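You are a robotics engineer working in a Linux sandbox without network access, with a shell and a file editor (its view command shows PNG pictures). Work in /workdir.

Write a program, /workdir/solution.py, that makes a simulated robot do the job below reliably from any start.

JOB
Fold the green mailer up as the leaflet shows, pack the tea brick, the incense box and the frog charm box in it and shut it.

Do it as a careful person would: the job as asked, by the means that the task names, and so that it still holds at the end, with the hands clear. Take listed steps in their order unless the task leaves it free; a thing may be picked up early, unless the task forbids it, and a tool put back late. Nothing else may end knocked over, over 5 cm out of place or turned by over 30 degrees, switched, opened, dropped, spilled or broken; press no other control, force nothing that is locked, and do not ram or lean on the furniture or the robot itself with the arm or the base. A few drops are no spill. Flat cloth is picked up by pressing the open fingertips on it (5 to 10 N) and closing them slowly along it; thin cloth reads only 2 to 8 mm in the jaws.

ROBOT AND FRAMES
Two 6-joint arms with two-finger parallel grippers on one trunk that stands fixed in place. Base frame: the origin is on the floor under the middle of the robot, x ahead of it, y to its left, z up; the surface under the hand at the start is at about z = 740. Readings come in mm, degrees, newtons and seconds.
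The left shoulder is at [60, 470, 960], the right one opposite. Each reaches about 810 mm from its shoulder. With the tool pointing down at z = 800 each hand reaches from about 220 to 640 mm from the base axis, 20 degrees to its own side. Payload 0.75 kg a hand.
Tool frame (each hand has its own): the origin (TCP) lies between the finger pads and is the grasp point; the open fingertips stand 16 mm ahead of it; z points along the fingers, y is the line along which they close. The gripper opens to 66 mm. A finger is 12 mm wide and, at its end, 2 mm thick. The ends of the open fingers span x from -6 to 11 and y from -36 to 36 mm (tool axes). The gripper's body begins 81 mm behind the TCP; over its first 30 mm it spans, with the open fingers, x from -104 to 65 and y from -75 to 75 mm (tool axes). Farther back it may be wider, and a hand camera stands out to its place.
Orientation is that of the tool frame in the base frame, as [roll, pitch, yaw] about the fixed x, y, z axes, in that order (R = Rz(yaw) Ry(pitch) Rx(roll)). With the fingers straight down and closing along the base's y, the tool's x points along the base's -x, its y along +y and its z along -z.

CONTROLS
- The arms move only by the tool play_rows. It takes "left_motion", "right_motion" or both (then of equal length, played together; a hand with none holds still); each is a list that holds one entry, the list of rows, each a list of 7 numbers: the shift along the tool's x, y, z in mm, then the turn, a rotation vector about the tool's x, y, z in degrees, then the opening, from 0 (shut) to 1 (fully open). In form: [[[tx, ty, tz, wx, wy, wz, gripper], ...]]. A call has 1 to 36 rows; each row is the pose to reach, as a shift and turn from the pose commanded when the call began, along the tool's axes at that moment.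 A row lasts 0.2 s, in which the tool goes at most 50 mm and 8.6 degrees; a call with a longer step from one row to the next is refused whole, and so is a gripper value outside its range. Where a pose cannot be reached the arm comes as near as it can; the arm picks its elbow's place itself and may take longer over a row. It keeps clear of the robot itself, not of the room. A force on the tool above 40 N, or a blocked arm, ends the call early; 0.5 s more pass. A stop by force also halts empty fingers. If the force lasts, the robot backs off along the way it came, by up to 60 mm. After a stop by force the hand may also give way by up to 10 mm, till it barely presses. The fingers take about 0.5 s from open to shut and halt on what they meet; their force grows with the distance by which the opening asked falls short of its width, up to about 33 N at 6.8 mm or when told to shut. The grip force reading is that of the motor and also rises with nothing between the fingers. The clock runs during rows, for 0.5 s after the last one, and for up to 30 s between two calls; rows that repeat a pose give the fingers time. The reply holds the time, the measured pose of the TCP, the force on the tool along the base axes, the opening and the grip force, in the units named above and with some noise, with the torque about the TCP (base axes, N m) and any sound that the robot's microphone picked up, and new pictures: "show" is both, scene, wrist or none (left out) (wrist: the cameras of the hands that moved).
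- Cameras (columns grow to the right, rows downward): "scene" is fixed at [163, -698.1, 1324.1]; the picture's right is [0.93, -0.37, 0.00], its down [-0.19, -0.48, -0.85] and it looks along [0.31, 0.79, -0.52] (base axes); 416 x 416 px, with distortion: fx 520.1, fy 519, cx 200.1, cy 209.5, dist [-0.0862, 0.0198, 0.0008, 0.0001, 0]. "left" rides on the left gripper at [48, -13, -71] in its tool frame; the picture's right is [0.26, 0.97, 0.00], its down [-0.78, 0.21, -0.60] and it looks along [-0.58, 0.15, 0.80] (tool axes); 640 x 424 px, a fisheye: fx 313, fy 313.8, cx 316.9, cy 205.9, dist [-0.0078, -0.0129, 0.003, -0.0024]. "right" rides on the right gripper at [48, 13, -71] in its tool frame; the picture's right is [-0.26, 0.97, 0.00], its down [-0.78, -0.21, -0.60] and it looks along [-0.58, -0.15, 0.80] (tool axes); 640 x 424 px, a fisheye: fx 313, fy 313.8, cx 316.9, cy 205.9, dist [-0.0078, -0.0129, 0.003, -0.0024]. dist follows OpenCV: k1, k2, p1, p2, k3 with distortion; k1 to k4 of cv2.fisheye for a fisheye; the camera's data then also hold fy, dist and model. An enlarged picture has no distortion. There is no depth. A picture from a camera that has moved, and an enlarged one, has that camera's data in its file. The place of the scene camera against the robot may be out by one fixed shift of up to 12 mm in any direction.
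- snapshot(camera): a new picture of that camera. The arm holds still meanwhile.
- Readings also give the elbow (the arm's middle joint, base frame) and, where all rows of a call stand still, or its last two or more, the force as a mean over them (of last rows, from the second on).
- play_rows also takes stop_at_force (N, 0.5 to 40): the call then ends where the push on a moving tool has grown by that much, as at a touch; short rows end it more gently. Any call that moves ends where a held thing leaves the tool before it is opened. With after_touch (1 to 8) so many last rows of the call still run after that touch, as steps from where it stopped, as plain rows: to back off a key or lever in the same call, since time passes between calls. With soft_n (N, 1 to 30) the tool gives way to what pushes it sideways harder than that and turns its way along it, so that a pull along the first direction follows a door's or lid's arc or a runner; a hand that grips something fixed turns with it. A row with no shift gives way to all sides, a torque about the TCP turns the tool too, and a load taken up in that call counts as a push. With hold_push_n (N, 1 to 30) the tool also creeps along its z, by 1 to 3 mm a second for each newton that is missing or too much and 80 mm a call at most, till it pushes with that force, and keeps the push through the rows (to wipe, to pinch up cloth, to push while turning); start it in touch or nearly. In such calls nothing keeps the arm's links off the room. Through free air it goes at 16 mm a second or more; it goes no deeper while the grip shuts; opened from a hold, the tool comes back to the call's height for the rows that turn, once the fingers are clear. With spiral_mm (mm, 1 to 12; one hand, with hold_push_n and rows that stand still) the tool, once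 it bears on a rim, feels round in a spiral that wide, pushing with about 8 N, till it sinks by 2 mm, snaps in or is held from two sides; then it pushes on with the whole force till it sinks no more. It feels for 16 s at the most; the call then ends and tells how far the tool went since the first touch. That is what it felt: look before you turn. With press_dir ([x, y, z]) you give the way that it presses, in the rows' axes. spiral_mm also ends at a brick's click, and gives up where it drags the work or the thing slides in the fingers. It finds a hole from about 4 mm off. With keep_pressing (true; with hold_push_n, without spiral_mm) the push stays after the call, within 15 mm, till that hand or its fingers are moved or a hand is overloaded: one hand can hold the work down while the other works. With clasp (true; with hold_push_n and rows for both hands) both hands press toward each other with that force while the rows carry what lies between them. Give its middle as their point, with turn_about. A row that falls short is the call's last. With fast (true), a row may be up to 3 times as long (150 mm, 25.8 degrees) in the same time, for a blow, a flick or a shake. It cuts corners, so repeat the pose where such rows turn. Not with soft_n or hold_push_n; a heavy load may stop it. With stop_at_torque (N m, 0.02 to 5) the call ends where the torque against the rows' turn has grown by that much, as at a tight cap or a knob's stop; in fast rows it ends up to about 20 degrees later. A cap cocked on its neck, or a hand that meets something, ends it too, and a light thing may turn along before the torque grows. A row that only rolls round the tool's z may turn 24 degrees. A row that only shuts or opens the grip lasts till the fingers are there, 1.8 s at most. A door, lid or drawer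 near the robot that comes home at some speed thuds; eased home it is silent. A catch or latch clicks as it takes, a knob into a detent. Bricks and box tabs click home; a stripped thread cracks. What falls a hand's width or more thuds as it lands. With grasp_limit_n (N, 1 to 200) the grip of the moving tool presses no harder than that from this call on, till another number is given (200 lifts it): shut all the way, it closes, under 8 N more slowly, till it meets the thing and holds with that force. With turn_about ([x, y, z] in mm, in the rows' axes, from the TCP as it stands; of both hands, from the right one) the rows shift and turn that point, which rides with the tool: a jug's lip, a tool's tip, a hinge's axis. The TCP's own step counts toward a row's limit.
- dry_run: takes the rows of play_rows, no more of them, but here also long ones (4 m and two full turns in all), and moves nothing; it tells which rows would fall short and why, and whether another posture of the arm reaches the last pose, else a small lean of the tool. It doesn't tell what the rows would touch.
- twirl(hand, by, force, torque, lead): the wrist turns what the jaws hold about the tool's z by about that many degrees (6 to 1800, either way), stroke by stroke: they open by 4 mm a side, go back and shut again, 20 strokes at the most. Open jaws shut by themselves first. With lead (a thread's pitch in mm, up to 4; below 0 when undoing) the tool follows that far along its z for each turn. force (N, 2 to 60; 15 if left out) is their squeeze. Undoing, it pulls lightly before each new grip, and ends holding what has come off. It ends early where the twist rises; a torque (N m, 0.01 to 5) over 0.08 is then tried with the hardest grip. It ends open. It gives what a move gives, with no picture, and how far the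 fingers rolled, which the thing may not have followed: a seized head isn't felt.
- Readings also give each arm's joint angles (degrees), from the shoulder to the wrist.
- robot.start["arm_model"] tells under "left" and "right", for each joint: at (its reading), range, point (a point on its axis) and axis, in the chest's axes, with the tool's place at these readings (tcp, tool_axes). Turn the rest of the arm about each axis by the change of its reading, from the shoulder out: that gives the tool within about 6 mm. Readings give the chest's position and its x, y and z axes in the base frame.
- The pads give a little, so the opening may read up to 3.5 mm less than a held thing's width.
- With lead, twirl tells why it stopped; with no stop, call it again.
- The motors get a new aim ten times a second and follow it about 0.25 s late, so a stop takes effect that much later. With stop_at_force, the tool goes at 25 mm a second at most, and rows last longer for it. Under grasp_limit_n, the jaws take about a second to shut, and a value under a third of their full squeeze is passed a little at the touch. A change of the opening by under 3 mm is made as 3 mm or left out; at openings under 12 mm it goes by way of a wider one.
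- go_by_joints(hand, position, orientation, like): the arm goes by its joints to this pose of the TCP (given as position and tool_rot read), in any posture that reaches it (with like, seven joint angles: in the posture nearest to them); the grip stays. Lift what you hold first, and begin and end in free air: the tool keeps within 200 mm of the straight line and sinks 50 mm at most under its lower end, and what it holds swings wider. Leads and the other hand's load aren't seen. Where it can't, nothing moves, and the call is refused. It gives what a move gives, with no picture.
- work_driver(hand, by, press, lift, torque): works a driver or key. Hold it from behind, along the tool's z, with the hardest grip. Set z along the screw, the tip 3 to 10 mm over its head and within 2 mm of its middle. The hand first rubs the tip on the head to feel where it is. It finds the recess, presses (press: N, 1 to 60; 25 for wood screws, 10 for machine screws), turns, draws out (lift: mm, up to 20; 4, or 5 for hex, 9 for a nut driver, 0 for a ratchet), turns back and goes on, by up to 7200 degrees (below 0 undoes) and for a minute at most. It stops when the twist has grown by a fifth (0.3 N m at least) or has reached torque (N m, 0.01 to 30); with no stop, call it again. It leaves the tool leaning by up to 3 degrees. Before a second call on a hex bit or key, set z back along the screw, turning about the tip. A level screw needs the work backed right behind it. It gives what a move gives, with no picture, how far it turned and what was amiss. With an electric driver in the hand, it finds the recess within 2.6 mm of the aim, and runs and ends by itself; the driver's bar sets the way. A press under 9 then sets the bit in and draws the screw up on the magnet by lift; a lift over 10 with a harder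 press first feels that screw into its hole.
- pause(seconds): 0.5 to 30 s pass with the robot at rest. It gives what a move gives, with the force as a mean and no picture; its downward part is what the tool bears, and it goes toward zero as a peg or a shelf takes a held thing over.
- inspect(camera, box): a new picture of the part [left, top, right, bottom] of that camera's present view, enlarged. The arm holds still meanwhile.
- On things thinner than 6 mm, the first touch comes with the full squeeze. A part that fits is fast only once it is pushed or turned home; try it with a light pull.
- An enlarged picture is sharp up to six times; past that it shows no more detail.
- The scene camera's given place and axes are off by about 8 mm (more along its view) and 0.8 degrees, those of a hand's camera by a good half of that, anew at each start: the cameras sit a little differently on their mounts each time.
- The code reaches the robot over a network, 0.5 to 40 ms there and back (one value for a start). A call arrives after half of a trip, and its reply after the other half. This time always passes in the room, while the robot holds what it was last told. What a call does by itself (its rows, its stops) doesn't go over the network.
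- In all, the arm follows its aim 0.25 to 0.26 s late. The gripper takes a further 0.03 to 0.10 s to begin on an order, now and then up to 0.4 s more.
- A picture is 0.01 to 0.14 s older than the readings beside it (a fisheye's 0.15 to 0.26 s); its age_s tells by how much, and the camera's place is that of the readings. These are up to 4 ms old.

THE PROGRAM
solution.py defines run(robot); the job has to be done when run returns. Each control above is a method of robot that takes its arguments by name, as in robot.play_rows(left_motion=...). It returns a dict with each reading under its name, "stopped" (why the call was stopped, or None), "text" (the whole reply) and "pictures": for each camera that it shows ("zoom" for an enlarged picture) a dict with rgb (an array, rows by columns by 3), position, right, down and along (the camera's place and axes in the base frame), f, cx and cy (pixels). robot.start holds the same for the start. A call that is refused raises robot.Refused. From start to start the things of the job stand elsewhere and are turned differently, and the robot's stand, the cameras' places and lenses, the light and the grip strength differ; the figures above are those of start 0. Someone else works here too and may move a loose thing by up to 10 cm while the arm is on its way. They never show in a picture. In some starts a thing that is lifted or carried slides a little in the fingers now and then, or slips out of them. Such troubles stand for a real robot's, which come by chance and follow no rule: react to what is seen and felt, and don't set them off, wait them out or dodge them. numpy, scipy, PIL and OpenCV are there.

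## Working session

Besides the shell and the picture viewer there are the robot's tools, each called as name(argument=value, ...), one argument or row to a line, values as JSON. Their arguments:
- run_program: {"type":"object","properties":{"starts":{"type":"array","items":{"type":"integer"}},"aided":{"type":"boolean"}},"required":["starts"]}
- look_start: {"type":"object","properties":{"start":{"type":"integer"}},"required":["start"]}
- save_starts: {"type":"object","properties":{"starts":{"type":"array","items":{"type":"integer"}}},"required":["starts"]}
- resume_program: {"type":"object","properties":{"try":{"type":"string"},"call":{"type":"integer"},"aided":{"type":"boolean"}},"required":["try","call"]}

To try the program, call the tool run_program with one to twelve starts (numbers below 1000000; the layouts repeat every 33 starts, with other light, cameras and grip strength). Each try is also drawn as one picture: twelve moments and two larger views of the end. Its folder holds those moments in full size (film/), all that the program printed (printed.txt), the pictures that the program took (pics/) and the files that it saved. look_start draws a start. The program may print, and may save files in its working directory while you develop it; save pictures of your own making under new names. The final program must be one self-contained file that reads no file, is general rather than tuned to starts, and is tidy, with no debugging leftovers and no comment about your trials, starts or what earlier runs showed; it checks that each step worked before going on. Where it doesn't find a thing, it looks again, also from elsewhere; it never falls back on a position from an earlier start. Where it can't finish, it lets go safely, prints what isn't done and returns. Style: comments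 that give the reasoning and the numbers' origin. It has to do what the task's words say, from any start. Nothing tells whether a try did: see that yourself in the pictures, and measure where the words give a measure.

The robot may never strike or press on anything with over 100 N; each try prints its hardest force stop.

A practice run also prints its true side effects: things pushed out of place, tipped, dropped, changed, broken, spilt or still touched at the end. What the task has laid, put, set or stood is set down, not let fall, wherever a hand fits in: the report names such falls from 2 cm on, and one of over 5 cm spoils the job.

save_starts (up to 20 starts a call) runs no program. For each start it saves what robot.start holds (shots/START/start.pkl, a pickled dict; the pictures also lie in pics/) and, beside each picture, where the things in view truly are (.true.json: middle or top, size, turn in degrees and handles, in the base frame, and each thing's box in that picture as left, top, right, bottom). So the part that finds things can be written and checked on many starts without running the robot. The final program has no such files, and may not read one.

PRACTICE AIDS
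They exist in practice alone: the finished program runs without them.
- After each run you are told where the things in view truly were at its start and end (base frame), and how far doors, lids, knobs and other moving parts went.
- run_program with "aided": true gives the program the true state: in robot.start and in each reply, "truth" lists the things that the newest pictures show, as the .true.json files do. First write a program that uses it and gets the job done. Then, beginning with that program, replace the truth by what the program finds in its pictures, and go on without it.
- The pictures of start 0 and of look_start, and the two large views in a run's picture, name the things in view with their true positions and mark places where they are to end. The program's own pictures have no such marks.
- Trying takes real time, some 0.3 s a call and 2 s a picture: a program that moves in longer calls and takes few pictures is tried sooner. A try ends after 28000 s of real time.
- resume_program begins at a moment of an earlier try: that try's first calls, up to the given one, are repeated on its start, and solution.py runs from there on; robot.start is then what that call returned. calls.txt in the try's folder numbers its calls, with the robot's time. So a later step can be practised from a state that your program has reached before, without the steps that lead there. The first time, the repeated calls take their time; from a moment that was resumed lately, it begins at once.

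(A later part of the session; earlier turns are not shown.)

View /workdir/tmp/v.png

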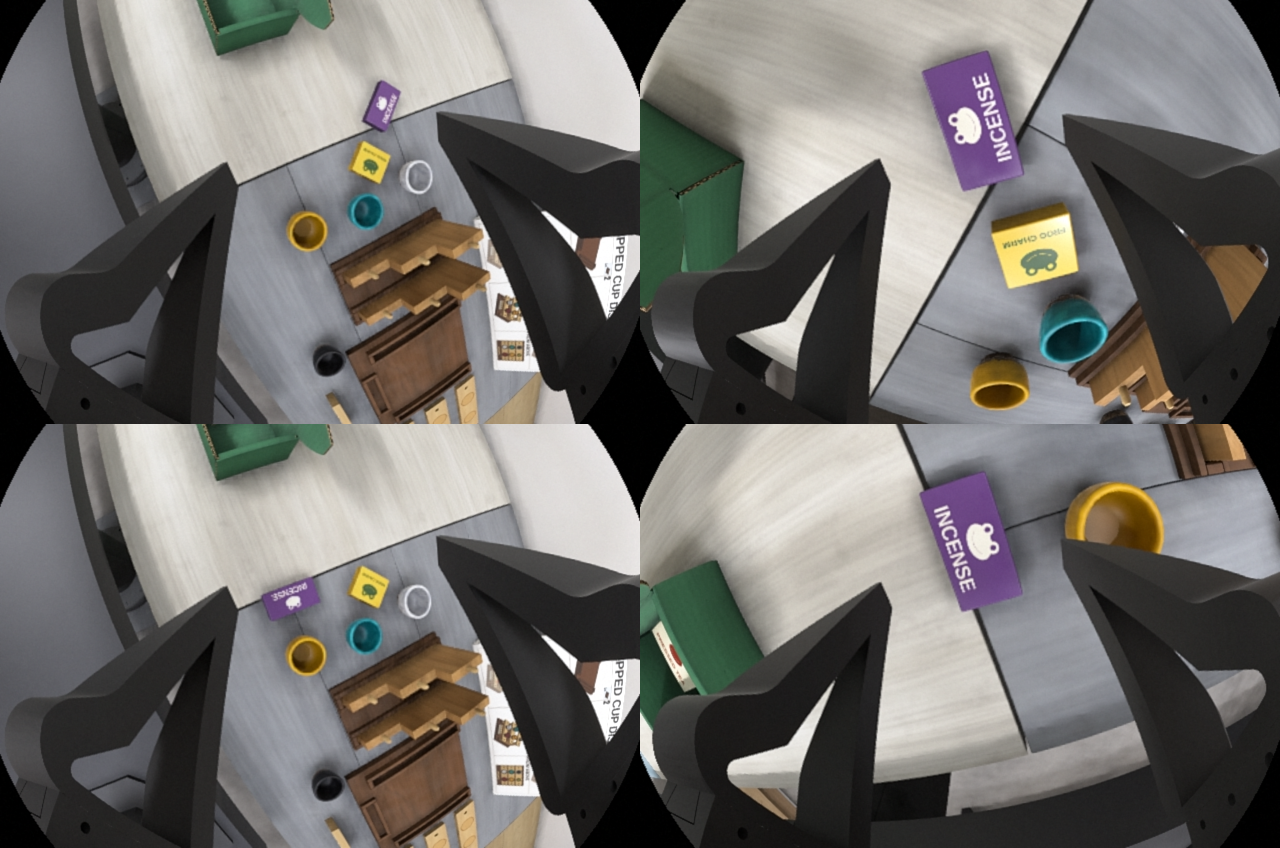

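View /workdir/tmp/in.png

```text
The path /workdir/tmp/in.png does not exist. Please provide a valid path.
```

```bash
cd /workdir; cat > solution.py <<'E'
def run(robot):
    for k in ('right_position','right_tool_rot','right_wrist_force','right_ft_torque','right_finger_gap','right_joint angles','right_elbow'): print(k, robot.start[k])
    robot.snapshot(camera='scene'); robot.snapshot(camera='right'); robot.snapshot(camera='left')
E
python3 - <<'E'
import json,glob,pickle
for n in ('647_left','701_left','727_left'): print(json.load(open(f'/workdir/runs/124_start122/pics/{n}.json'))['position'])
L=pickle.load(open('/workdir/tmp/lay.pkl','rb'))
for k,t in L[23].items():
    if 'mailer' not in k: print(k,t.get('centre'),t.get('size'),t.get('yaw'))
print(sorted((l['small teal cup']['centre'][1],l['small teal cup']['centre'][0],k) for k,l in (L.items() if hasattr(L,'items') else enumerate(L)) if 'small teal cup' in l)[::-1])
E
```

```text
[401.1, 16.8, 957.3]
[403.2, 19.3, 955.8]
[403.9, 19.0, 957.4]
tea brick [466.0, 354.0, 748.0] [75.0, 46.0, 17.0] -22.0
incense box [575.0, -132.0, 748.0] [70.0, 36.0, 16.0] 123.0
frog charm box [525.0, -41.0, 748.0] [48.0, 44.0, 17.0] -141.0
[(-450.0, 400.0, 20), (-500.0, 450.0, 24), (-500.0, 400.0, 2), (-550.0, 400.0, 26), (-550.0, 400.0, 16)]
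```

resume_program(
  try="124_start122",
  call=599,
)

```text
start 122: the program ran to its end; ended at 1811 s after 3 calls; force stops 1, the hardest at 54 N; side effects: post incense is still touched; picture: runs/125_start122/film.png
truly, at the start (base frame, mm): green mailer middle [365.0, 117.0, 741.0], turned -81.0 degrees; tea brick middle [466.0, 354.0, 748.0], turned -22.0 degrees; green mailer inside top [369.0, 118.0, 743.0], turned -81.0 degrees; incense box middle [575.0, -132.0, 748.0], turned 123.0 degrees; frog charm box middle [525.0, -42.0, 748.0], turned -141.0 degrees; green mailer left back ear middle [430.0, 236.0, 741.0], turned to 0.0 degrees (shut 90.0, open 0.0); green mailer left outer wall middle [347.0, 238.0, 741.0], turned to -0.0 degrees (shut 90.0, open 0.0); green mailer left wall top middle [341.0, 274.0, 741.0], turned to -0.0 degrees (shut 90.0, open 0.0); green mailer left inner wall middle [336.0, 310.0, 741.0], turned to -0.0 degrees (shut 90.0, open 0.0); green mailer left lid wing middle [514.0, 243.0, 741.0], turned to 0.0 degrees (shut 90.0, open 0.0); green mailer back wall middle [448.0, 130.0, 741.0], turned to -0.0 degrees (shut 90.0, open 0.0); green mailer left front ear middle [267.0, 211.0, 741.0], turned to -0.0 degrees (shut 90.0, open 0.0); green mailer lid middle [529.0, 142.0, 741.0], turned to -0.0 degrees (shut 90.0, open 0.0); green mailer front wall middle [282.0, 105.0, 741.0], turned to 0.0 degrees (shut 90.0, open 0.0); green mailer right inner wall middle [394.0, -75.0, 741.0], turned to -0.0 degrees (shut 90.0, open 0.0); green mailer right wall top middle [389.0, -40.0, 741.0], turned to -0.0 degrees (shut 90.0, open 0.0)
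truly, at the end (base frame, mm): green mailer middle [394.0, -3.0, 741.0], turned -90.0 degrees; tea brick middle [399.0, 18.0, 751.0], turned 179.0 degrees; green mailer inside top [398.0, -3.0, 743.0], turned -90.0 degrees; incense box middle [374.0, -277.0, 752.0], turned 177.0 degrees; frog charm box middle [484.0, -306.0, 748.0], turned 134.0 degrees; small yellow cup middle [360.0, -350.0, 759.0], turned -90.0 degrees; small teal cup middle [444.0, -361.0, 759.0], turned -84.0 degrees; small white cup middle [540.0, -350.0, 759.0], turned -90.0 degrees; green mailer left lid wing middle [446.0, 98.0, 857.0], turned to 0.0 degrees (shut 90.0, open 0.0); green mailer right front ear middle [365.0, -88.0, 774.0], turned to 89.4 degrees (shut 90.0, open 0.0); green mailer right inner wall middle [394.0, -84.0, 776.0], turned to 91.1 degrees (shut 90.0, open 0.0); green mailer right back ear middle [422.0, -88.0, 774.0], turned to 89.4 degrees (shut 90.0, open 0.0); green mailer right wall top middle [393.0, -88.0, 809.0], turned to 88.3 degrees (shut 90.0, open 0.0); stepped side middle [475.0, -440.0, 811.0], turned -90.0 degrees; green mailer right lid wing middle [444.0, -105.0, 857.0], turned to 1.3 degrees (shut 90.0, open 0.0); green mailer left wall top middle [395.0, 82.0, 808.0], turned to 91.9 degrees (shut 90.0, open 0.0)
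truly, parts that move: green mailer left back ear turns from 90 (shut) to 0 (open) degrees: 0 at the start, -31.2 to 169.7 on the way, 89.4 at the end; green mailer left outer wall turns from 90 (shut) to 0 (open) degrees: -0 at the start, -0 to 90.5 on the way, 89.6 at the end; green mailer left wall top turns from 90 (shut) to 0 (open) degrees: -0 at the start, -0.2 to 103.2 on the way, 91.9 at the end; green mailer left inner wall turns from 90 (shut) to 0 (open) degrees: -0 at the start, -0 to 111 on the way, 87.5 at the end; green mailer left lid wing turns from 90 (shut) to 0 (open) degrees: 0 at the start, 0 to 0.1 on the way, 0 at the end; green mailer back wall turns from 90 (shut) to 0 (open) degrees: -0 at the start, -0 to 149.9 on the way, 89.5 at the end; green mailer left front ear turns from 90 (shut) to 0 (open) degrees: -0 at the start, -25.5 to 172 on the way, 89.4 at the end; green mailer lid turns from 90 (shut) to 0 (open) degrees: -0 at the start, -0 to 7.9 on the way, 0.1 at the end
right_position [377.4, -277.5, 760.8]
right_tool_rot [-178.2, -11.9, -176.6]
right_wrist_force [0.1, -0.1, 0.8]
right_ft_torque [0.03, 0.02, -0.03]
right_finger_gap 35.5
right_joint angles [29.3, 32.6, 0.0, 105.9, 4.4, 53.2, 22.7]
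right_elbow [245.0, -366.1, 1181.0]
```

```bash
cd /workdir; cp dev/solution_124.py solution.py; ls runs/125_start122/pics
```

```text
661_scene.json
661_scene.png
662_right.json
662_right.png
663_left.json
663_left.png
```

```bash
cd /workdir; sed -i 's/905<p\[2\]<965 and 280<p\[0\]<350/935<p[2]<975 and 370<p[0]<440/' dev/inside.py; python3 dev/inside.py 124; python3 -c "
from PIL import Image
a=[Image.open('runs/125_start122/pics/%s.png'%n) for n in ('661_scene','662_right')]
o=Image.new('RGB',(1264,624)); o.paste(a[0].resize((624,624),Image.LANCZOS),(0,0)); o.paste(a[1],(624,0)); o.save('tmp/v.png')"
```

```text
(no output)
```

View /workdir/tmp/v.png

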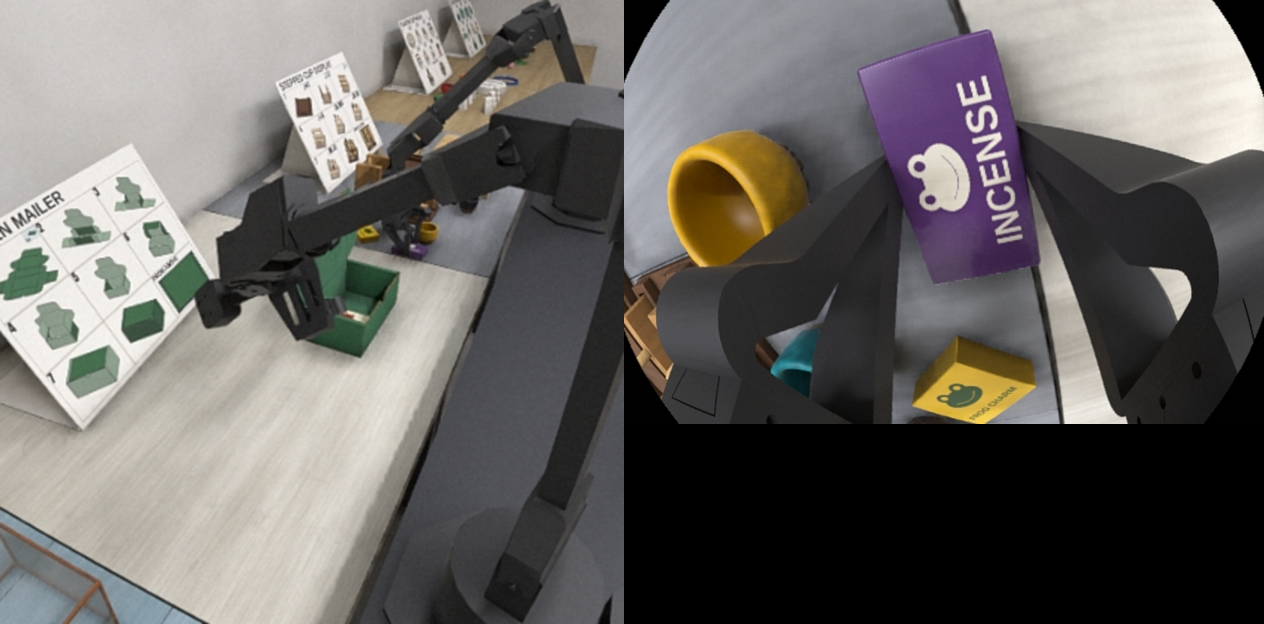

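View /workdir/tmp/in.png

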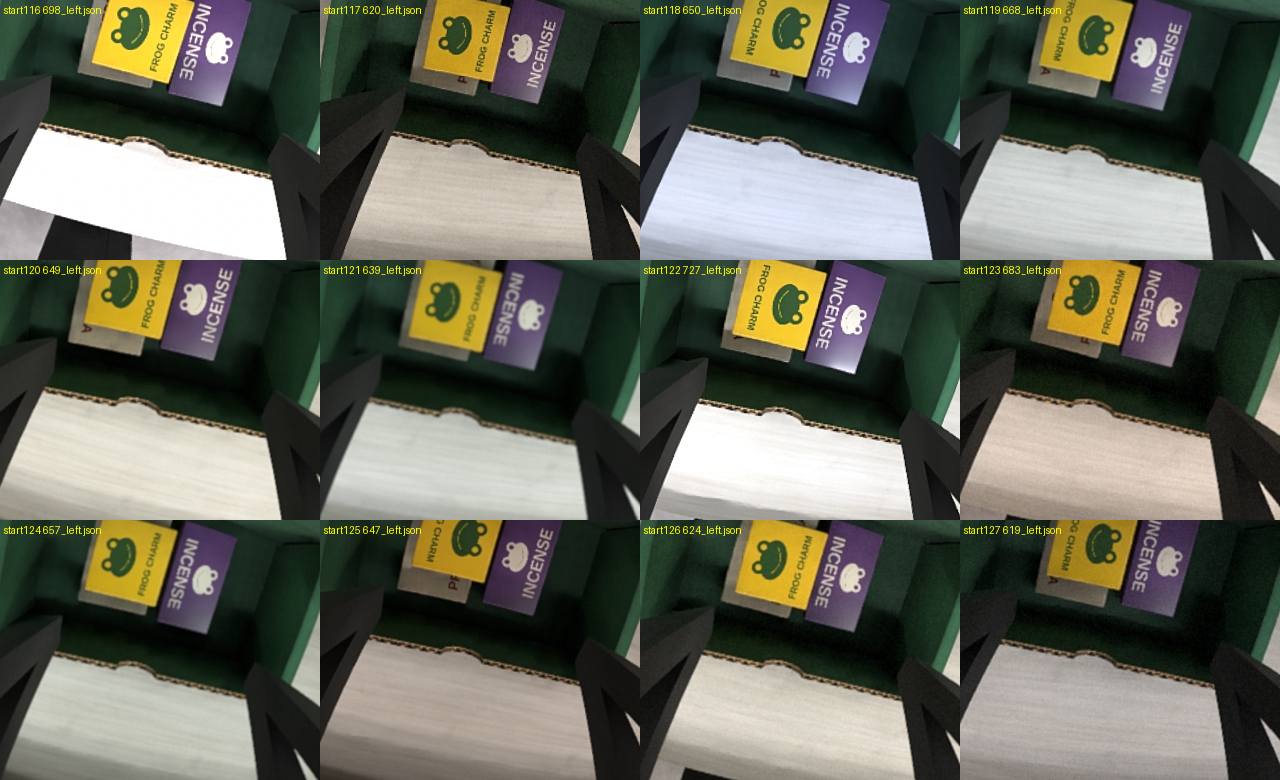

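```bash
cd /workdir/src; cat t9.py; cat > tc.py <<'E'
def trial(b):
    b.find_items(); out=[]
    old=b.move
    def move(item,to,yaw):
        r=old(item,to,yaw)
        if r: out.append(f'{item.name[:3]} {fm(to[:2])} {yaw} edge {np.abs(item.cloud()[:,1]).max():.0f};')
        return r
    b.move=move
    try: b.make_room()
    finally: print(*out,b.station,end=' ')
E
export OMP_NUM_THREADS=1; (V=0 L=$(seq -s, 0 16) python3 dry.py tc.py > ../tmp/a1.txt 2>&1 &); V=0 L=$(seq -s, 17 32) python3 dry.py tc.py > ../tmp/a2.txt 2>&1; sleep 20; cat ../tmp/a1.txt ../tmp/a2.txt | sed 's/cpu.*//'
```

```text
def trial(b):
    b.survey(); b.find_items(); b.make_room()
    print([f'{i.name[:3]} {fm(i.at[:2])}' for i in b.items])
    b.mailer=Mailer(402,0,0,{'front':90,'back':90,'lid':0,'tuck':15,**{(w,s):90 for w in('front ear','back ear','side','top','inner') for s in(1,-1)}}); b.locked={1,-1}; b.station=SQUARE_PLACE
    b.creases=['front','back','lid','tuck',('wing',1),('wing',-1)]
    b.pack()
tea 290 310 90 edge 355; inc 490 -290 90 edge 333; (350, -8, 45) layout 0  ok 
drag frog charm box -46 -46
inc 500 -290 0 edge 308; fro 290 -270 90 edge 302; (350, 8, -45) layout 1  ok 
(350, -8, 45) layout 2  ok 
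inc 540 -290 0 edge 308; fro 290 -270 90 edge 302; (350, 8, -45) layout 3  ok 
(350, 8, -45) layout 4  ok 
tea 290 330 90 edge 376; inc 490 -290 90 edge 333; (350, -8, 45) layout 5  ok 
tea 530 250 135 edge 298; inc 290 -290 90 edge 333; fro 490 -290 0 edge 312; (350, 8, -45) layout 6  ok 
drag incense box -56 -32
tea 550 250 90 edge 279; inc 540 -290 0 edge 308; fro 290 -300 90 edge 332; (350, 8, -45) layout 7  ok 
tea 530 250 135 edge 298; inc 490 -300 90 edge 343; fro 290 -270 90 edge 302; (350, 8, -45) layout 8  ok 
tea 290 320 90 edge 365; fro 510 -260 45 edge 298; (350, -8, 45) layout 9  ok 
inc 500 -290 0 edge 308; fro 290 -270 90 edge 302; (350, 8, -45) layout 10  ok 
drag tea brick -46 46
tea 290 290 90 edge 336; inc 540 -230 45 edge 262; (350, -8, 45) layout 11  ok 
tea 530 250 135 edge 298; inc 530 -290 0 edge 308; fro 290 -310 90 edge 342; (350, 8, -45) layout 12  ok 
inc 490 -300 90 edge 343; fro 290 -270 90 edge 302; (350, 8, -45) layout 13  ok 
fro 490 -310 0 edge 332; (350, -8, 45) layout 14  ok 
drag incense box -32 -56
inc 540 -230 45 edge 273; fro 290 -210 90 edge 242; (350, -8, 45) layout 15  ok 
tea 290 290 90 edge 336; (350, -8, 45) layout 16  ok 
tea 530 250 135 edge 298; inc 290 -320 90 edge 363; (350, 8, -45) layout 17  ok 
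tea 290 290 90 edge 336; (350, -8, 45) layout 18  ok 
inc 500 -270 0 edge 288; (350, -8, 45) layout 19  ok 
tea 290 290 90 edge 336; inc 490 -290 90 edge 333; fro 550 -220 45 edge 247; (350, -8, 45) layout 20  ok 
inc 290 -290 90 edge 333; fro 500 -290 135 edge 328; (350, 8, -45) layout 21  ok 
tea 290 300 90 edge 345; inc 290 -320 90 edge 363; fro 500 -270 0 edge 292; (350, -8, 45) layout 22  ok 
drag incense box -32 -56
drag frog charm box -17 -63
inc 540 -230 45 edge 262; fro 500 -310 135 edge 337; tea 290 340 90 edge 385; (350, -8, 45) layout 23  ok 
fro 290 -320 90 edge 352; (350, 8, -45) layout 24  ok 
tea 290 320 90 edge 365; fro 500 -310 135 edge 348; (350, -8, 45) layout 25  ok 
tea 290 290 90 edge 336; fro 570 -240 90 edge 256; (350, -8, 45) layout 26  ok 
fro 490 -310 0 edge 332; (350, 8, -45) layout 27  ok 
inc 540 -310 45 edge 353; fro 560 -220 0 edge 242; (350, -8, 45) layout 28  ok 
tea 530 250 135 edge 287; inc 290 -320 90 edge 363; (350, 8, -45) layout 29  ok 
inc 490 -290 90 edge 333; (350, -8, 45) layout 30  ok 
tea 290 330 90 edge 376; inc 500 -310 135 edge 353; (350, -8, 45) layout 31  ok 
tea 290 290 90 edge 336; fro 490 -280 0 edge 302; (350, -8, 45) layout 32  ok 
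```

```bash
cd /workdir; python3 - <<'E'
exec(open('dev/ed.py').read())
rep('i_pack.py',"""                if room > 13:
                    options.append((room - norm(moved.at - item.at) / 40, moved.at, moved.yaw))
""","""                # Cups may stand from y = -320 on, and the opened fingers need 30 mm beside the item.
                outmost = min(points[:, 1].min(), y - abs(cos(moved.yaw)) * (item.size[1] / 2 + 30))
                if room > 13:
                    merit = room - norm(moved.at - item.at) / 40 + min(outmost + 315, 0) / 2
                    options.append((merit, moved.at, moved.yaw))
""")
rep('i_pack.py','''    def release(self, arm, spare):''','''    def set_down(self, arm, pose):
        """Lowers a carried item; the last 8 mm go slowly, since the arm's mass makes a hard landing."""
        self.go(arm, pose.moved(8 * UP), speed=5, slips=False)
        self.go(arm, pose, speed=1.5)

    def release(self, arm, spare):''')
rep('i_pack.py',"            self.go(arm, self.aim(arm).moved(-24 * UP), speed=4, slips=False)\n","            self.set_down(arm, self.aim(arm).moved(-24 * UP))\n")
rep('i_pack.py',"        self.go(arm, place, speed=4)\n","        self.set_down(arm, place)\n")
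E
cd src; sed -i 's/edge {np.abs(item.cloud()\[:,1\]).max():.0f}/edge {max(np.abs(item.cloud()[:,1]).max(),abs(to[1])+abs(cos(yaw))*(item.size[1]\/2+30)):.0f}/' tc.py; export OMP_NUM_THREADS=1; (V=0 L=$(seq -s, 0 16) python3 dry.py tc.py > ../tmp/a1.txt 2>&1 &); V=0 L=$(seq -s, 17 32) python3 dry.py tc.py > ../tmp/a2.txt 2>&1; sleep 25; cat ../tmp/a1.txt ../tmp/a2.txt | sed 's/cpu.*//' | grep -v "^(350\|^drag"
```

```text
tea 290 310 90 edge 355; inc 290 -220 90 edge 263; (350, -8, 45) layout 0  ok 
inc 290 -280 90 edge 323; fro 490 -290 90 edge 306; (350, 8, -45) layout 1  ok 
inc 290 -280 90 edge 307; fro 490 -290 90 edge 322; (350, 8, -45) layout 3  ok 
tea 290 330 90 edge 376; inc 500 -280 90 edge 323; (350, -8, 45) layout 5  ok 
tea 530 250 135 edge 298; inc 290 -290 90 edge 333; fro 490 -290 90 edge 322; (350, 8, -45) layout 6  ok 
tea 550 250 90 edge 279; inc 550 -280 45 edge 323; fro 290 -290 90 edge 322; (350, 8, -45) layout 7  ok 
tea 530 250 135 edge 298; inc 290 -280 90 edge 323; fro 490 -290 90 edge 306; (350, 8, -45) layout 8  ok 
tea 290 320 90 edge 365; fro 510 -260 45 edge 298; (350, -8, 45) layout 9  ok 
inc 290 -280 90 edge 323; fro 490 -290 90 edge 322; (350, 8, -45) layout 10  ok 
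tea 290 290 90 edge 336; inc 540 -230 45 edge 264; (350, -8, 45) layout 11  ok 
tea 530 250 135 edge 298; inc 550 -280 45 edge 314; fro 290 -310 90 edge 342; (350, 8, -45) layout 12  ok 
inc 290 -280 90 edge 323; fro 490 -290 90 edge 322; (350, 8, -45) layout 13  ok 
fro 490 -290 90 edge 306; (350, -8, 45) layout 14  ok 
inc 540 -230 45 edge 273; fro 290 -210 90 edge 242; (350, -8, 45) layout 15  ok 
tea 290 290 90 edge 336; (350, -8, 45) layout 16  ok 
tea 530 250 135 edge 298; inc 470 -300 90 edge 343; (350, 8, -45) layout 17  ok 
tea 290 290 90 edge 336; (350, -8, 45) layout 18  ok 
inc 510 -260 45 edge 303; (350, -8, 45) layout 19  ok 
tea 290 290 90 edge 336; inc 500 -280 90 edge 323; fro 550 -210 45 edge 247; (350, -8, 45) layout 20  ok 
inc 290 -280 90 edge 323; fro 490 -290 90 edge 322; (350, 8, -45) layout 21  ok 
tea 290 300 90 edge 345; inc 560 -280 90 edge 323; fro 480 -270 90 edge 302; (350, -8, 45) layout 22  ok 
inc 540 -230 45 edge 264; fro 290 -210 90 edge 242; tea 290 340 90 edge 385; (350, -8, 45) layout 23  ok 
fro 290 -290 90 edge 322; (350, 8, -45) layout 24  ok 
tea 290 320 90 edge 365; fro 290 -260 90 edge 292; (350, -8, 45) layout 25  ok 
tea 290 290 90 edge 336; fro 570 -240 90 edge 256; (350, -8, 45) layout 26  ok 
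fro 490 -290 90 edge 322; (350, 8, -45) layout 27  ok 
inc 290 -250 90 edge 293; fro 510 -260 45 edge 298; (350, -8, 45) layout 28  ok 
tea 530 250 135 edge 287; inc 300 -280 90 edge 323; (350, 8, -45) layout 29  ok 
inc 500 -280 90 edge 323; (350, -8, 45) layout 30  ok 
tea 290 330 90 edge 376; inc 490 -290 135 edge 333; (350, -8, 45) layout 31  ok 
tea 290 290 90 edge 336; fro 490 -280 90 edge 312; (350, -8, 45) layout 32  ok 
```

```bash
cd /workdir/src; export OMP_NUM_THREADS=1; V=0 L=$(seq -s, 0 16) python3 dry.py t9.py > ../tmp/a1.txt 2>&1 & V=0 L=$(seq -s, 17 32) python3 dry.py t9.py > ../tmp/a2.txt 2>&1; wait; cat ../tmp/a1.txt ../tmp/a2.txt | grep -c " ok "; cat ../tmp/a1.txt ../tmp/a2.txt | grep "TROUBLE\|FAIL\|Error" | cut -c1-200;  cat ../tmp/a1.txt ../tmp/a2.txt | grep -c drag; cat ../tmp/a1.txt ../tmp/a2.txt | grep layout | awk '{printf "%s:%s ",$2,$9}'
```

```text
33
17
0:106 1:100 2:78 3:107 4:97 5:87 6:106 7:126 8:106 9:106 10:89 11:108 12:117 13:97 14:98 15:107 16:79 17:99 18:87 19:105 20:107 21:96 22:107 23:124 24:78 25:95 26:107 27:86 28:98 29:95 30:96 31:95 32:87 
```

```bash
cd /workdir/src; ./mk.sh; cp -r . ../dev/src_126; cp ../solution.py ../dev/solution_126.py; wc -l ../solution.py; awk 'length>120' ../solution.py; grep -nE "report|peek|mark\(|truth|open\(|pickle|STATE" ../solution.py
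```

```text
2250 ../solution.py
```

run_program(
  starts=[155,128,129,130,131,132,133,135,137,138,139,140],
)

```text
start 155: the program ran to its end; ended at 2126 s after 730 calls; force stops 0; side effects: none; picture: runs/126_start155/film.png
truly, at the start (base frame, mm): green mailer middle [365.0, 117.0, 741.0], turned -81.0 degrees; tea brick middle [466.0, 354.0, 748.0], turned -22.0 degrees; green mailer inside top [369.0, 118.0, 743.0], turned -81.0 degrees; incense box middle [575.0, -132.0, 748.0], turned 123.0 degrees; frog charm box middle [525.0, -42.0, 748.0], turned -141.0 degrees; green mailer left lid wing middle [514.0, 243.0, 741.0], turned to 0.0 degrees (shut 90.0, open 0.0); green mailer left back ear middle [430.0, 236.0, 741.0], turned to 0.0 degrees (shut 90.0, open 0.0); green mailer left inner wall middle [336.0, 310.0, 741.0], turned to -0.0 degrees (shut 90.0, open 0.0); green mailer left wall top middle [341.0, 274.0, 741.0], turned to -0.0 degrees (shut 90.0, open 0.0); green mailer left outer wall middle [347.0, 238.0, 741.0], turned to -0.0 degrees (shut 90.0, open 0.0); green mailer right front ear middle [299.0, -1.0, 741.0], turned to -0.0 degrees (shut 90.0, open 0.0); green mailer right wall top middle [389.0, -40.0, 741.0], turned to -0.0 degrees (shut 90.0, open 0.0); green mailer lid middle [529.0, 142.0, 741.0], turned to -0.0 degrees (shut 90.0, open 0.0); green mailer right inner wall middle [394.0, -75.0, 741.0], turned to -0.0 degrees (shut 90.0, open 0.0); green mailer right outer wall middle [383.0, -3.0, 741.0], turned to -0.0 degrees (shut 90.0, open 0.0); green mailer back wall middle [448.0, 130.0, 741.0], turned to -0.0 degrees (shut 90.0, open 0.0)
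truly, at the end (base frame, mm): green mailer left wall top middle [405.0, 77.0, 808.0], turned to 94.9 degrees (shut 90.0, open 0.0); green mailer right wall top middle [386.0, -92.0, 808.0], turned to 94.8 degrees (shut 90.0, open 0.0); green mailer left outer wall middle [405.0, 81.0, 775.0], turned to 89.6 degrees (shut 90.0, open 0.0); green mailer right outer wall middle [386.0, -95.0, 775.0], turned to 89.6 degrees (shut 90.0, open 0.0); green mailer left lid wing middle [406.0, 68.0, 782.0], turned to 93.0 degrees (shut 90.0, open 0.0); green mailer right lid wing middle [389.0, -84.0, 782.0], turned to 89.7 degrees (shut 90.0, open 0.0); green mailer left inner wall middle [404.0, 74.0, 775.0], turned to 84.5 degrees (shut 90.0, open 0.0); green mailer right inner wall middle [387.0, -88.0, 775.0], turned to 84.6 degrees (shut 90.0, open 0.0); small yellow cup middle [360.0, -350.0, 759.0], turned -90.0 degrees; small teal cup middle [450.0, -350.0, 759.0], turned -90.0 degrees; green mailer lid middle [396.0, -7.0, 806.0], turned to 91.5 degrees (shut 90.0, open 0.0); green mailer front wall middle [345.0, -2.0, 775.0], turned to 89.2 degrees (shut 90.0, open 0.0); green mailer tuck flap middle [348.0, -2.0, 774.0], turned to 88.1 degrees (shut 90.0, open 0.0); green mailer back wall middle [445.0, -13.0, 775.0], turned to 91.1 degrees (shut 90.0, open 0.0); small white cup middle [540.0, -350.0, 759.0], turned -90.0 degrees; stepped side middle [475.0, -440.0, 811.0], turned -90.0 degrees
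truly, parts that move: green mailer left lid wing turns from 90 (shut) to 0 (open) degrees: 0 at the start, 0 to 168.3 on the way, 93 at the end; green mailer left back ear turns from 90 (shut) to 0 (open) degrees: 0 at the start, -29.6 to 172 on the way, 89.5 at the end; green mailer left inner wall turns from 90 (shut) to 0 (open) degrees: -0 at the start, -0 to 111.8 on the way, 84.5 at the end; green mailer left wall top turns from 90 (shut) to 0 (open) degrees: -0 at the start, -0.3 to 109.1 on the way, 94.9 at the end; green mailer left outer wall turns from 90 (shut) to 0 (open) degrees: -0 at the start, -0 to 90.5 on the way, 89.6 at the end; green mailer right front ear turns from 90 (shut) to 0 (open) degrees: -0 at the start, -30.1 to 172 on the way, 89.4 at the end; green mailer right wall top turns from 90 (shut) to 0 (open) degrees: -0 at the start, -0.2 to 98.9 on the way, 94.8 at the end; green mailer lid turns from 90 (shut) to 0 (open) degrees: -0 at the start, -2.7 to 91.5 on the way, 91.5 at the end
The mailer is folded, packed and shut.

start 128: the program ran to its end; ended at 1966 s after 679 calls; force stops 0; side effects: none; picture: runs/126_start128/film.png
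truly, at the start (base frame, mm): green mailer middle [355.0, -64.0, 741.0], turned -130.0 degrees; tea brick middle [488.0, 185.0, 748.0], turned 100.0 degrees; green mailer inside top [358.0, -67.0, 743.0], turned -130.0 degrees; incense box middle [417.0, -330.0, 748.0], turned 8.0 degrees; frog charm box middle [539.0, -345.0, 748.0], turned -56.0 degrees; green mailer left front ear middle [360.0, 71.0, 741.0], turned to -0.0 degrees (shut 90.0, open 0.0); green mailer left outer wall middle [433.0, 30.0, 741.0], turned to -0.0 degrees (shut 90.0, open 0.0); green mailer right back ear middle [350.0, -199.0, 741.0], turned to 0.0 degrees (shut 90.0, open 0.0); green mailer front wall middle [291.0, -10.0, 741.0], turned to 0.0 degrees (shut 90.0, open 0.0); green mailer left wall top middle [457.0, 58.0, 741.0], turned to -0.0 degrees (shut 90.0, open 0.0); green mailer right lid wing middle [417.0, -248.0, 741.0], turned to 0.0 degrees (shut 90.0, open 0.0); green mailer left inner wall middle [480.0, 85.0, 741.0], turned to -0.0 degrees (shut 90.0, open 0.0); green mailer right outer wall middle [277.0, -158.0, 741.0], turned to -0.0 degrees (shut 90.0, open 0.0); green mailer right wall top middle [253.0, -186.0, 741.0], turned to -0.0 degrees (shut 90.0, open 0.0); green mailer right inner wall middle [230.0, -213.0, 741.0], turned to -0.0 degrees (shut 90.0, open 0.0); green mailer back wall middle [420.0, -118.0, 741.0], turned to -0.0 degrees (shut 90.0, open 0.0)
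truly, at the end (base frame, mm): green mailer right wall top middle [400.0, -91.0, 808.0], turned to 94.8 degrees (shut 90.0, open 0.0); green mailer left wall top middle [401.0, 79.0, 809.0], turned to 87.1 degrees (shut 90.0, open 0.0); green mailer right outer wall middle [400.0, -95.0, 775.0], turned to 89.6 degrees (shut 90.0, open 0.0); green mailer right lid wing middle [402.0, -82.0, 782.0], turned to 93.1 degrees (shut 90.0, open 0.0); green mailer right inner wall middle [400.0, -87.0, 775.0], turned to 84.5 degrees (shut 90.0, open 0.0); green mailer left outer wall middle [401.0, 82.0, 775.0], turned to 89.6 degrees (shut 90.0, open 0.0); green mailer left lid wing middle [403.0, 70.0, 782.0], turned to 91.4 degrees (shut 90.0, open 0.0); green mailer left inner wall middle [401.0, 75.0, 776.0], turned to 92.2 degrees (shut 90.0, open 0.0); green mailer lid middle [401.0, -6.0, 806.0], turned to 91.5 degrees (shut 90.0, open 0.0); green mailer front wall middle [350.0, -6.0, 775.0], turned to 89.2 degrees (shut 90.0, open 0.0); green mailer tuck flap middle [353.0, -6.0, 774.0], turned to 88.1 degrees (shut 90.0, open 0.0); green mailer back wall middle [450.0, -6.0, 775.0], turned to 91.1 degrees (shut 90.0, open 0.0); white mug lid middle [345.0, 440.0, 755.0], turned -90.0 degrees; clear cover middle [490.0, 515.0, 796.0], turned -90.0 degrees; steel infuser middle [345.0, 530.0, 760.0], turned -90.0 degrees; small yellow cup middle [360.0, -550.0, 759.0], turned -90.0 degrees
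truly, parts that move: green mailer left front ear turns from 90 (shut) to 0 (open) degrees: -0 at the start, -27.1 to 171.8 on the way, 89.4 at the end; green mailer left outer wall turns from 90 (shut) to 0 (open) degrees: -0 at the start, -0.1 to 90.4 on the way, 89.6 at the end; green mailer right back ear turns from 90 (shut) to 0 (open) degrees: 0 at the start, -35 to 172 on the way, 89.5 at the end; green mailer front wall turns from 90 (shut) to 0 (open) degrees: 0 at the start, 0 to 148.5 on the way, 89.2 at the end; green mailer left wall top turns from 90 (shut) to 0 (open) degrees: -0 at the start, -0.3 to 101.8 on the way, 87.1 at the end; green mailer right lid wing turns from 90 (shut) to 0 (open) degrees: 0 at the start, 0 to 170.1 on the way, 93.1 at the end; green mailer left inner wall turns from 90 (shut) to 0 (open) degrees: -0 at the start, -0 to 112.3 on the way, 92.2 at the end; green mailer right outer wall turns from 90 (shut) to 0 (open) degrees: -0 at the start, -0 to 90.4 on the way, 89.6 at the end
The mailer is folded, packed and shut.

start 129: the program ran to its end; ended at 1998 s after 664 calls; force stops 0; side effects: none; picture: runs/126_start129/film.png
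truly, at the start (base frame, mm): green mailer middle [310.0, -38.0, 741.0], turned -84.0 degrees; tea brick middle [512.0, 290.0, 748.0], turned 165.0 degrees; green mailer inside top [314.0, -38.0, 743.0], turned -84.0 degrees; incense box middle [460.0, -271.0, 748.0], turned -6.0 degrees; frog charm box middle [613.0, -210.0, 748.0], turned 70.0 degrees; green mailer left back ear middle [380.0, 77.0, 741.0], turned to 0.0 degrees (shut 90.0, open 0.0); green mailer left outer wall middle [296.0, 83.0, 741.0], turned to -0.0 degrees (shut 90.0, open 0.0); green mailer left wall top middle [292.0, 120.0, 741.0], turned to -0.0 degrees (shut 90.0, open 0.0); green mailer left inner wall middle [288.0, 155.0, 741.0], turned to -0.0 degrees (shut 90.0, open 0.0); green mailer right wall top middle [327.0, -196.0, 741.0], turned to -0.0 degrees (shut 90.0, open 0.0); green mailer right inner wall middle [331.0, -232.0, 741.0], turned to -0.0 degrees (shut 90.0, open 0.0); green mailer right outer wall middle [323.0, -160.0, 741.0], turned to -0.0 degrees (shut 90.0, open 0.0); green mailer left lid wing middle [463.0, 81.0, 741.0], turned to 0.0 degrees (shut 90.0, open 0.0); green mailer right back ear middle [404.0, -136.0, 741.0], turned to 0.0 degrees (shut 90.0, open 0.0); green mailer left front ear middle [216.0, 59.0, 741.0], turned to -0.0 degrees (shut 90.0, open 0.0); green mailer back wall middle [393.0, -29.0, 741.0], turned to -0.0 degrees (shut 90.0, open 0.0)
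truly, at the end (base frame, mm): green mailer right wall top middle [397.0, -79.0, 808.0], turned to 91.4 degrees (shut 90.0, open 0.0); green mailer left wall top middle [407.0, 91.0, 808.0], turned to 94.9 degrees (shut 90.0, open 0.0); green mailer right outer wall middle [397.0, -82.0, 775.0], turned to 89.6 degrees (shut 90.0, open 0.0); green mailer right lid wing middle [399.0, -71.0, 782.0], turned to 89.3 degrees (shut 90.0, open 0.0); green mailer right inner wall middle [397.0, -75.0, 776.0], turned to 88.0 degrees (shut 90.0, open 0.0); green mailer left outer wall middle [407.0, 95.0, 775.0], turned to 89.6 degrees (shut 90.0, open 0.0); green mailer left lid wing middle [408.0, 82.0, 782.0], turned to 93.1 degrees (shut 90.0, open 0.0); green mailer left inner wall middle [406.0, 88.0, 775.0], turned to 84.5 degrees (shut 90.0, open 0.0); green mailer lid middle [402.0, 6.0, 806.0], turned to 91.5 degrees (shut 90.0, open 0.0); green mailer front wall middle [351.0, 9.0, 775.0], turned to 89.2 degrees (shut 90.0, open 0.0); green mailer back wall middle [452.0, 3.0, 775.0], turned to 91.1 degrees (shut 90.0, open 0.0); small yellow cup middle [360.0, -450.0, 759.0], turned -90.0 degrees; small teal cup middle [450.0, -450.0, 759.0], turned -90.0 degrees; small white cup middle [540.0, -450.0, 759.0], turned -90.0 degrees; stepped side middle [475.0, -540.0, 811.0], turned -90.0 degrees; white mug lid middle [345.0, 540.0, 755.0], turned -90.0 degrees
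truly, parts that move: green mailer left back ear turns from 90 (shut) to 0 (open) degrees: 0 at the start, -33.7 to 170.7 on the way, 89.5 at the end; green mailer left outer wall turns from 90 (shut) to 0 (open) degrees: -0 at the start, -0 to 90.4 on the way, 89.6 at the end; green mailer left wall top turns from 90 (shut) to 0 (open) degrees: -0 at the start, -0.6 to 110.1 on the way, 94.9 at the end; green mailer left inner wall turns from 90 (shut) to 0 (open) degrees: -0 at the start, -0 to 110 on the way, 84.5 at the end; green mailer right wall top turns from 90 (shut) to 0 (open) degrees: -0 at the start, -0.2 to 97.1 on the way, 91.4 at the end; green mailer right inner wall turns from 90 (shut) to 0 (open) degrees: -0 at the start, -0 to 110.1 on the way, 88 at the end; green mailer right outer wall turns from 90 (shut) to 0 (open) degrees: -0 at the start, -0.1 to 90.4 on the way, 89.6 at the end; green mailer left lid wing turns from 90 (shut) to 0 (open) degrees: 0 at the start, 0 to 171.3 on the way, 93.1 at the end
The mailer is folded, packed and shut.

start 130: the program ran to its end; ended at 1929 s after 645 calls; force stops 0; side effects: none; picture: runs/126_start130/film.png
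truly, at the start (base frame, mm): green mailer middle [263.0, -39.0, 741.0], turned -94.0 degrees; tea brick middle [400.0, 332.0, 748.0], turned -1.0 degrees; green mailer inside top [267.0, -39.0, 743.0], turned -94.0 degrees; incense box middle [431.0, -293.0, 748.0], turned -68.0 degrees; frog charm box middle [527.0, -231.0, 748.0], turned 134.0 degrees; green mailer left back ear middle [352.0, 63.0, 741.0], turned to 0.0 degrees (shut 90.0, open 0.0); green mailer left outer wall middle [270.0, 83.0, 741.0], turned to -0.0 degrees (shut 90.0, open 0.0); green mailer left wall top middle [273.0, 120.0, 741.0], turned to -0.0 degrees (shut 90.0, open 0.0); green mailer left inner wall middle [275.0, 155.0, 741.0], turned to -0.0 degrees (shut 90.0, open 0.0); green mailer left lid wing middle [435.0, 52.0, 741.0], turned to 0.0 degrees (shut 90.0, open 0.0); green mailer back wall middle [347.0, -44.0, 741.0], turned to -0.0 degrees (shut 90.0, open 0.0); green mailer left front ear middle [187.0, 73.0, 741.0], turned to -0.0 degrees (shut 90.0, open 0.0); green mailer lid middle [429.0, -49.0, 741.0], turned to -0.0 degrees (shut 90.0, open 0.0); green mailer right back ear middle [338.0, -151.0, 741.0], turned to 0.0 degrees (shut 90.0, open 0.0); green mailer right outer wall middle [255.0, -161.0, 741.0], turned to -0.0 degrees (shut 90.0, open 0.0); green mailer right wall top middle [253.0, -198.0, 741.0], turned to -0.0 degrees (shut 90.0, open 0.0)
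truly, at the end (base frame, mm): green mailer left wall top middle [404.0, 91.0, 808.0], turned to 94.8 degrees (shut 90.0, open 0.0); green mailer right wall top middle [402.0, -79.0, 808.0], turned to 94.0 degrees (shut 90.0, open 0.0); green mailer left outer wall middle [404.0, 94.0, 775.0], turned to 89.6 degrees (shut 90.0, open 0.0); green mailer right outer wall middle [402.0, -83.0, 775.0], turned to 89.6 degrees (shut 90.0, open 0.0); green mailer left lid wing middle [406.0, 81.0, 782.0], turned to 94.6 degrees (shut 90.0, open 0.0); green mailer left inner wall middle [404.0, 87.0, 775.0], turned to 84.5 degrees (shut 90.0, open 0.0); green mailer right lid wing middle [404.0, -70.0, 782.0], turned to 93.8 degrees (shut 90.0, open 0.0); green mailer right inner wall middle [402.0, -76.0, 775.0], turned to 85.3 degrees (shut 90.0, open 0.0); green mailer lid middle [403.0, 6.0, 806.0], turned to 91.5 degrees (shut 90.0, open 0.0); green mailer front wall middle [352.0, 6.0, 775.0], turned to 89.2 degrees (shut 90.0, open 0.0); green mailer tuck flap middle [355.0, 6.0, 774.0], turned to 88.1 degrees (shut 90.0, open 0.0); green mailer back wall middle [453.0, 5.0, 775.0], turned to 91.1 degrees (shut 90.0, open 0.0); small teal cup middle [400.0, -450.0, 759.0], turned -90.0 degrees; small yellow cup middle [310.0, -450.0, 759.0], turned -90.0 degrees; small white cup middle [490.0, -450.0, 759.0], turned -90.0 degrees; stepped side middle [425.0, -540.0, 811.0], turned -90.0 degrees
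truly, parts that move: green mailer left back ear turns from 90 (shut) to 0 (open) degrees: 0 at the start, -32.7 to 168.3 on the way, 89.5 at the end; green mailer left outer wall turns from 90 (shut) to 0 (open) degrees: -0 at the start, -0 to 90.5 on the way, 89.6 at the end; green mailer left wall top turns from 90 (shut) to 0 (open) degrees: -0 at the start, -0.6 to 108.5 on the way, 94.8 at the end; green mailer left inner wall turns from 90 (shut) to 0 (open) degrees: -0 at the start, -0 to 112.7 on the way, 84.5 at the end; green mailer left lid wing turns from 90 (shut) to 0 (open) degrees: 0 at the start, 0 to 168 on the way, 94.6 at the end; green mailer back wall turns from 90 (shut) to 0 (open) degrees: -0 at the start, -0 to 150.2 on the way, 91.1 at the end; green mailer left front ear turns from 90 (shut) to 0 (open) degrees: -0 at the start, -28.7 to 172 on the way, 89.4 at the end; green mailer lid turns from 90 (shut) to 0 (open) degrees: -0 at the start, -1.7 to 91.5 on the way, 91.5 at the end
The mailer is folded, packed and shut.

start 131: the program ran to its end; ended at 1947 s after 648 calls; force stops 0; side effects: none; picture: runs/126_start131/film.png
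truly, at the start (base frame, mm): green mailer middle [338.0, -19.0, 741.0], turned -52.0 degrees; tea brick middle [389.0, 294.0, 748.0], turned 169.0 degrees; green mailer inside top [341.0, -17.0, 743.0], turned -52.0 degrees; incense box middle [584.0, -216.0, 748.0], turned 17.0 degrees; frog charm box middle [373.0, -248.0, 748.0], turned -164.0 degrees; green mailer left outer wall middle [263.0, 76.0, 741.0], turned to -0.0 degrees (shut 90.0, open 0.0); green mailer left wall top middle [240.0, 105.0, 741.0], turned to -0.0 degrees (shut 90.0, open 0.0); green mailer left back ear middle [337.0, 116.0, 741.0], turned to 0.0 degrees (shut 90.0, open 0.0); green mailer left inner wall middle [218.0, 134.0, 741.0], turned to -0.0 degrees (shut 90.0, open 0.0); green mailer right front ear middle [340.0, -155.0, 741.0], turned to -0.0 degrees (shut 90.0, open 0.0); green mailer left front ear middle [207.0, 14.0, 741.0], turned to -0.0 degrees (shut 90.0, open 0.0); green mailer right wall top middle [437.0, -144.0, 741.0], turned to -0.0 degrees (shut 90.0, open 0.0); green mailer right inner wall middle [459.0, -172.0, 741.0], turned to -0.0 degrees (shut 90.0, open 0.0); green mailer right outer wall middle [414.0, -115.0, 741.0], turned to -0.0 degrees (shut 90.0, open 0.0); green mailer back wall middle [404.0, 33.0, 741.0], turned to -0.0 degrees (shut 90.0, open 0.0); green mailer left lid wing middle [406.0, 163.0, 741.0], turned to 0.0 degrees (shut 90.0, open 0.0)
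truly, at the end (base frame, mm): green mailer right wall top middle [392.0, -77.0, 808.0], turned to 91.4 degrees (shut 90.0, open 0.0); green mailer left wall top middle [400.0, 93.0, 808.0], turned to 94.8 degrees (shut 90.0, open 0.0); green mailer right outer wall middle [392.0, -80.0, 775.0], turned to 89.6 degrees (shut 90.0, open 0.0); green mailer right lid wing middle [394.0, -69.0, 782.0], turned to 89.6 degrees (shut 90.0, open 0.0); green mailer right inner wall middle [392.0, -73.0, 776.0], turned to 88.0 degrees (shut 90.0, open 0.0); green mailer left outer wall middle [401.0, 97.0, 775.0], turned to 89.6 degrees (shut 90.0, open 0.0); green mailer left lid wing middle [402.0, 83.0, 782.0], turned to 93.4 degrees (shut 90.0, open 0.0); green mailer left inner wall middle [400.0, 89.0, 775.0], turned to 84.5 degrees (shut 90.0, open 0.0); green mailer lid middle [397.0, 8.0, 806.0], turned to 91.5 degrees (shut 90.0, open 0.0); green mailer front wall middle [345.0, 11.0, 775.0], turned to 89.2 degrees (shut 90.0, open 0.0); green mailer tuck flap middle [348.0, 10.0, 774.0], turned to 88.1 degrees (shut 90.0, open 0.0); green mailer back wall middle [446.0, 6.0, 775.0], turned to 91.1 degrees (shut 90.0, open 0.0); small yellow cup middle [360.0, -500.0, 759.0], turned -90.0 degrees; white mug lid middle [345.0, 490.0, 755.0], turned -90.0 degrees; small teal cup middle [450.0, -500.0, 759.0], turned -90.0 degrees; small white cup middle [540.0, -500.0, 759.0], turned -90.0 degrees
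truly, parts that move: green mailer left outer wall turns from 90 (shut) to 0 (open) degrees: -0 at the start, -0 to 90.6 on the way, 89.6 at the end; green mailer left wall top turns from 90 (shut) to 0 (open) degrees: -0 at the start, -0.5 to 106.8 on the way, 94.8 at the end; green mailer left back ear turns from 90 (shut) to 0 (open) degrees: 0 at the start, -34.5 to 172 on the way, 89.5 at the end; green mailer left inner wall turns from 90 (shut) to 0 (open) degrees: -0 at the start, -0 to 111.8 on the way, 84.5 at the end; green mailer right front ear turns from 90 (shut) to 0 (open) degrees: -0 at the start, -30.7 to 171.9 on the way, 89.4 at the end; green mailer left front ear turns from 90 (shut) to 0 (open) degrees: -0 at the start, -30.7 to 171.7 on the way, 89.4 at the end; green mailer right wall top turns from 90 (shut) to 0 (open) degrees: -0 at the start, -0.2 to 99.1 on the way, 91.4 at the end; green mailer right inner wall turns from 90 (shut) to 0 (open) degrees: -0 at the start, -0 to 112.3 on the way, 88 at the end
The mailer is folded, packed and shut.

start 132: the program ran to its end; ended at 2173 s after 725 calls; force stops 0; side effects: none; picture: runs/126_start132/film.png
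truly, at the start (base frame, mm): green mailer middle [309.0, 25.0, 741.0], turned -65.0 degrees; tea brick middle [473.0, 244.0, 748.0], turned -164.0 degrees; green mailer inside top [313.0, 27.0, 743.0], turned -65.0 degrees; incense box middle [494.0, -119.0, 748.0], turned 6.0 degrees; frog charm box middle [559.0, -214.0, 748.0], turned 26.0 degrees; green mailer right wall top middle [375.0, -120.0, 741.0], turned to -0.0 degrees (shut 90.0, open 0.0); green mailer right front ear middle [279.0, -107.0, 741.0], turned to -0.0 degrees (shut 90.0, open 0.0); green mailer right outer wall middle [360.0, -86.0, 741.0], turned to -0.0 degrees (shut 90.0, open 0.0); green mailer right inner wall middle [390.0, -152.0, 741.0], turned to -0.0 degrees (shut 90.0, open 0.0); green mailer left back ear middle [340.0, 157.0, 741.0], turned to 0.0 degrees (shut 90.0, open 0.0); green mailer back wall middle [386.0, 60.0, 741.0], turned to -0.0 degrees (shut 90.0, open 0.0); green mailer left outer wall middle [259.0, 136.0, 741.0], turned to -0.0 degrees (shut 90.0, open 0.0); green mailer left wall top middle [243.0, 169.0, 741.0], turned to -0.0 degrees (shut 90.0, open 0.0); green mailer left lid wing middle [418.0, 186.0, 741.0], turned to 0.0 degrees (shut 90.0, open 0.0); green mailer right back ear middle [429.0, -38.0, 741.0], turned to 0.0 degrees (shut 90.0, open 0.0); green mailer lid middle [461.0, 94.0, 741.0], turned to -0.0 degrees (shut 90.0, open 0.0)
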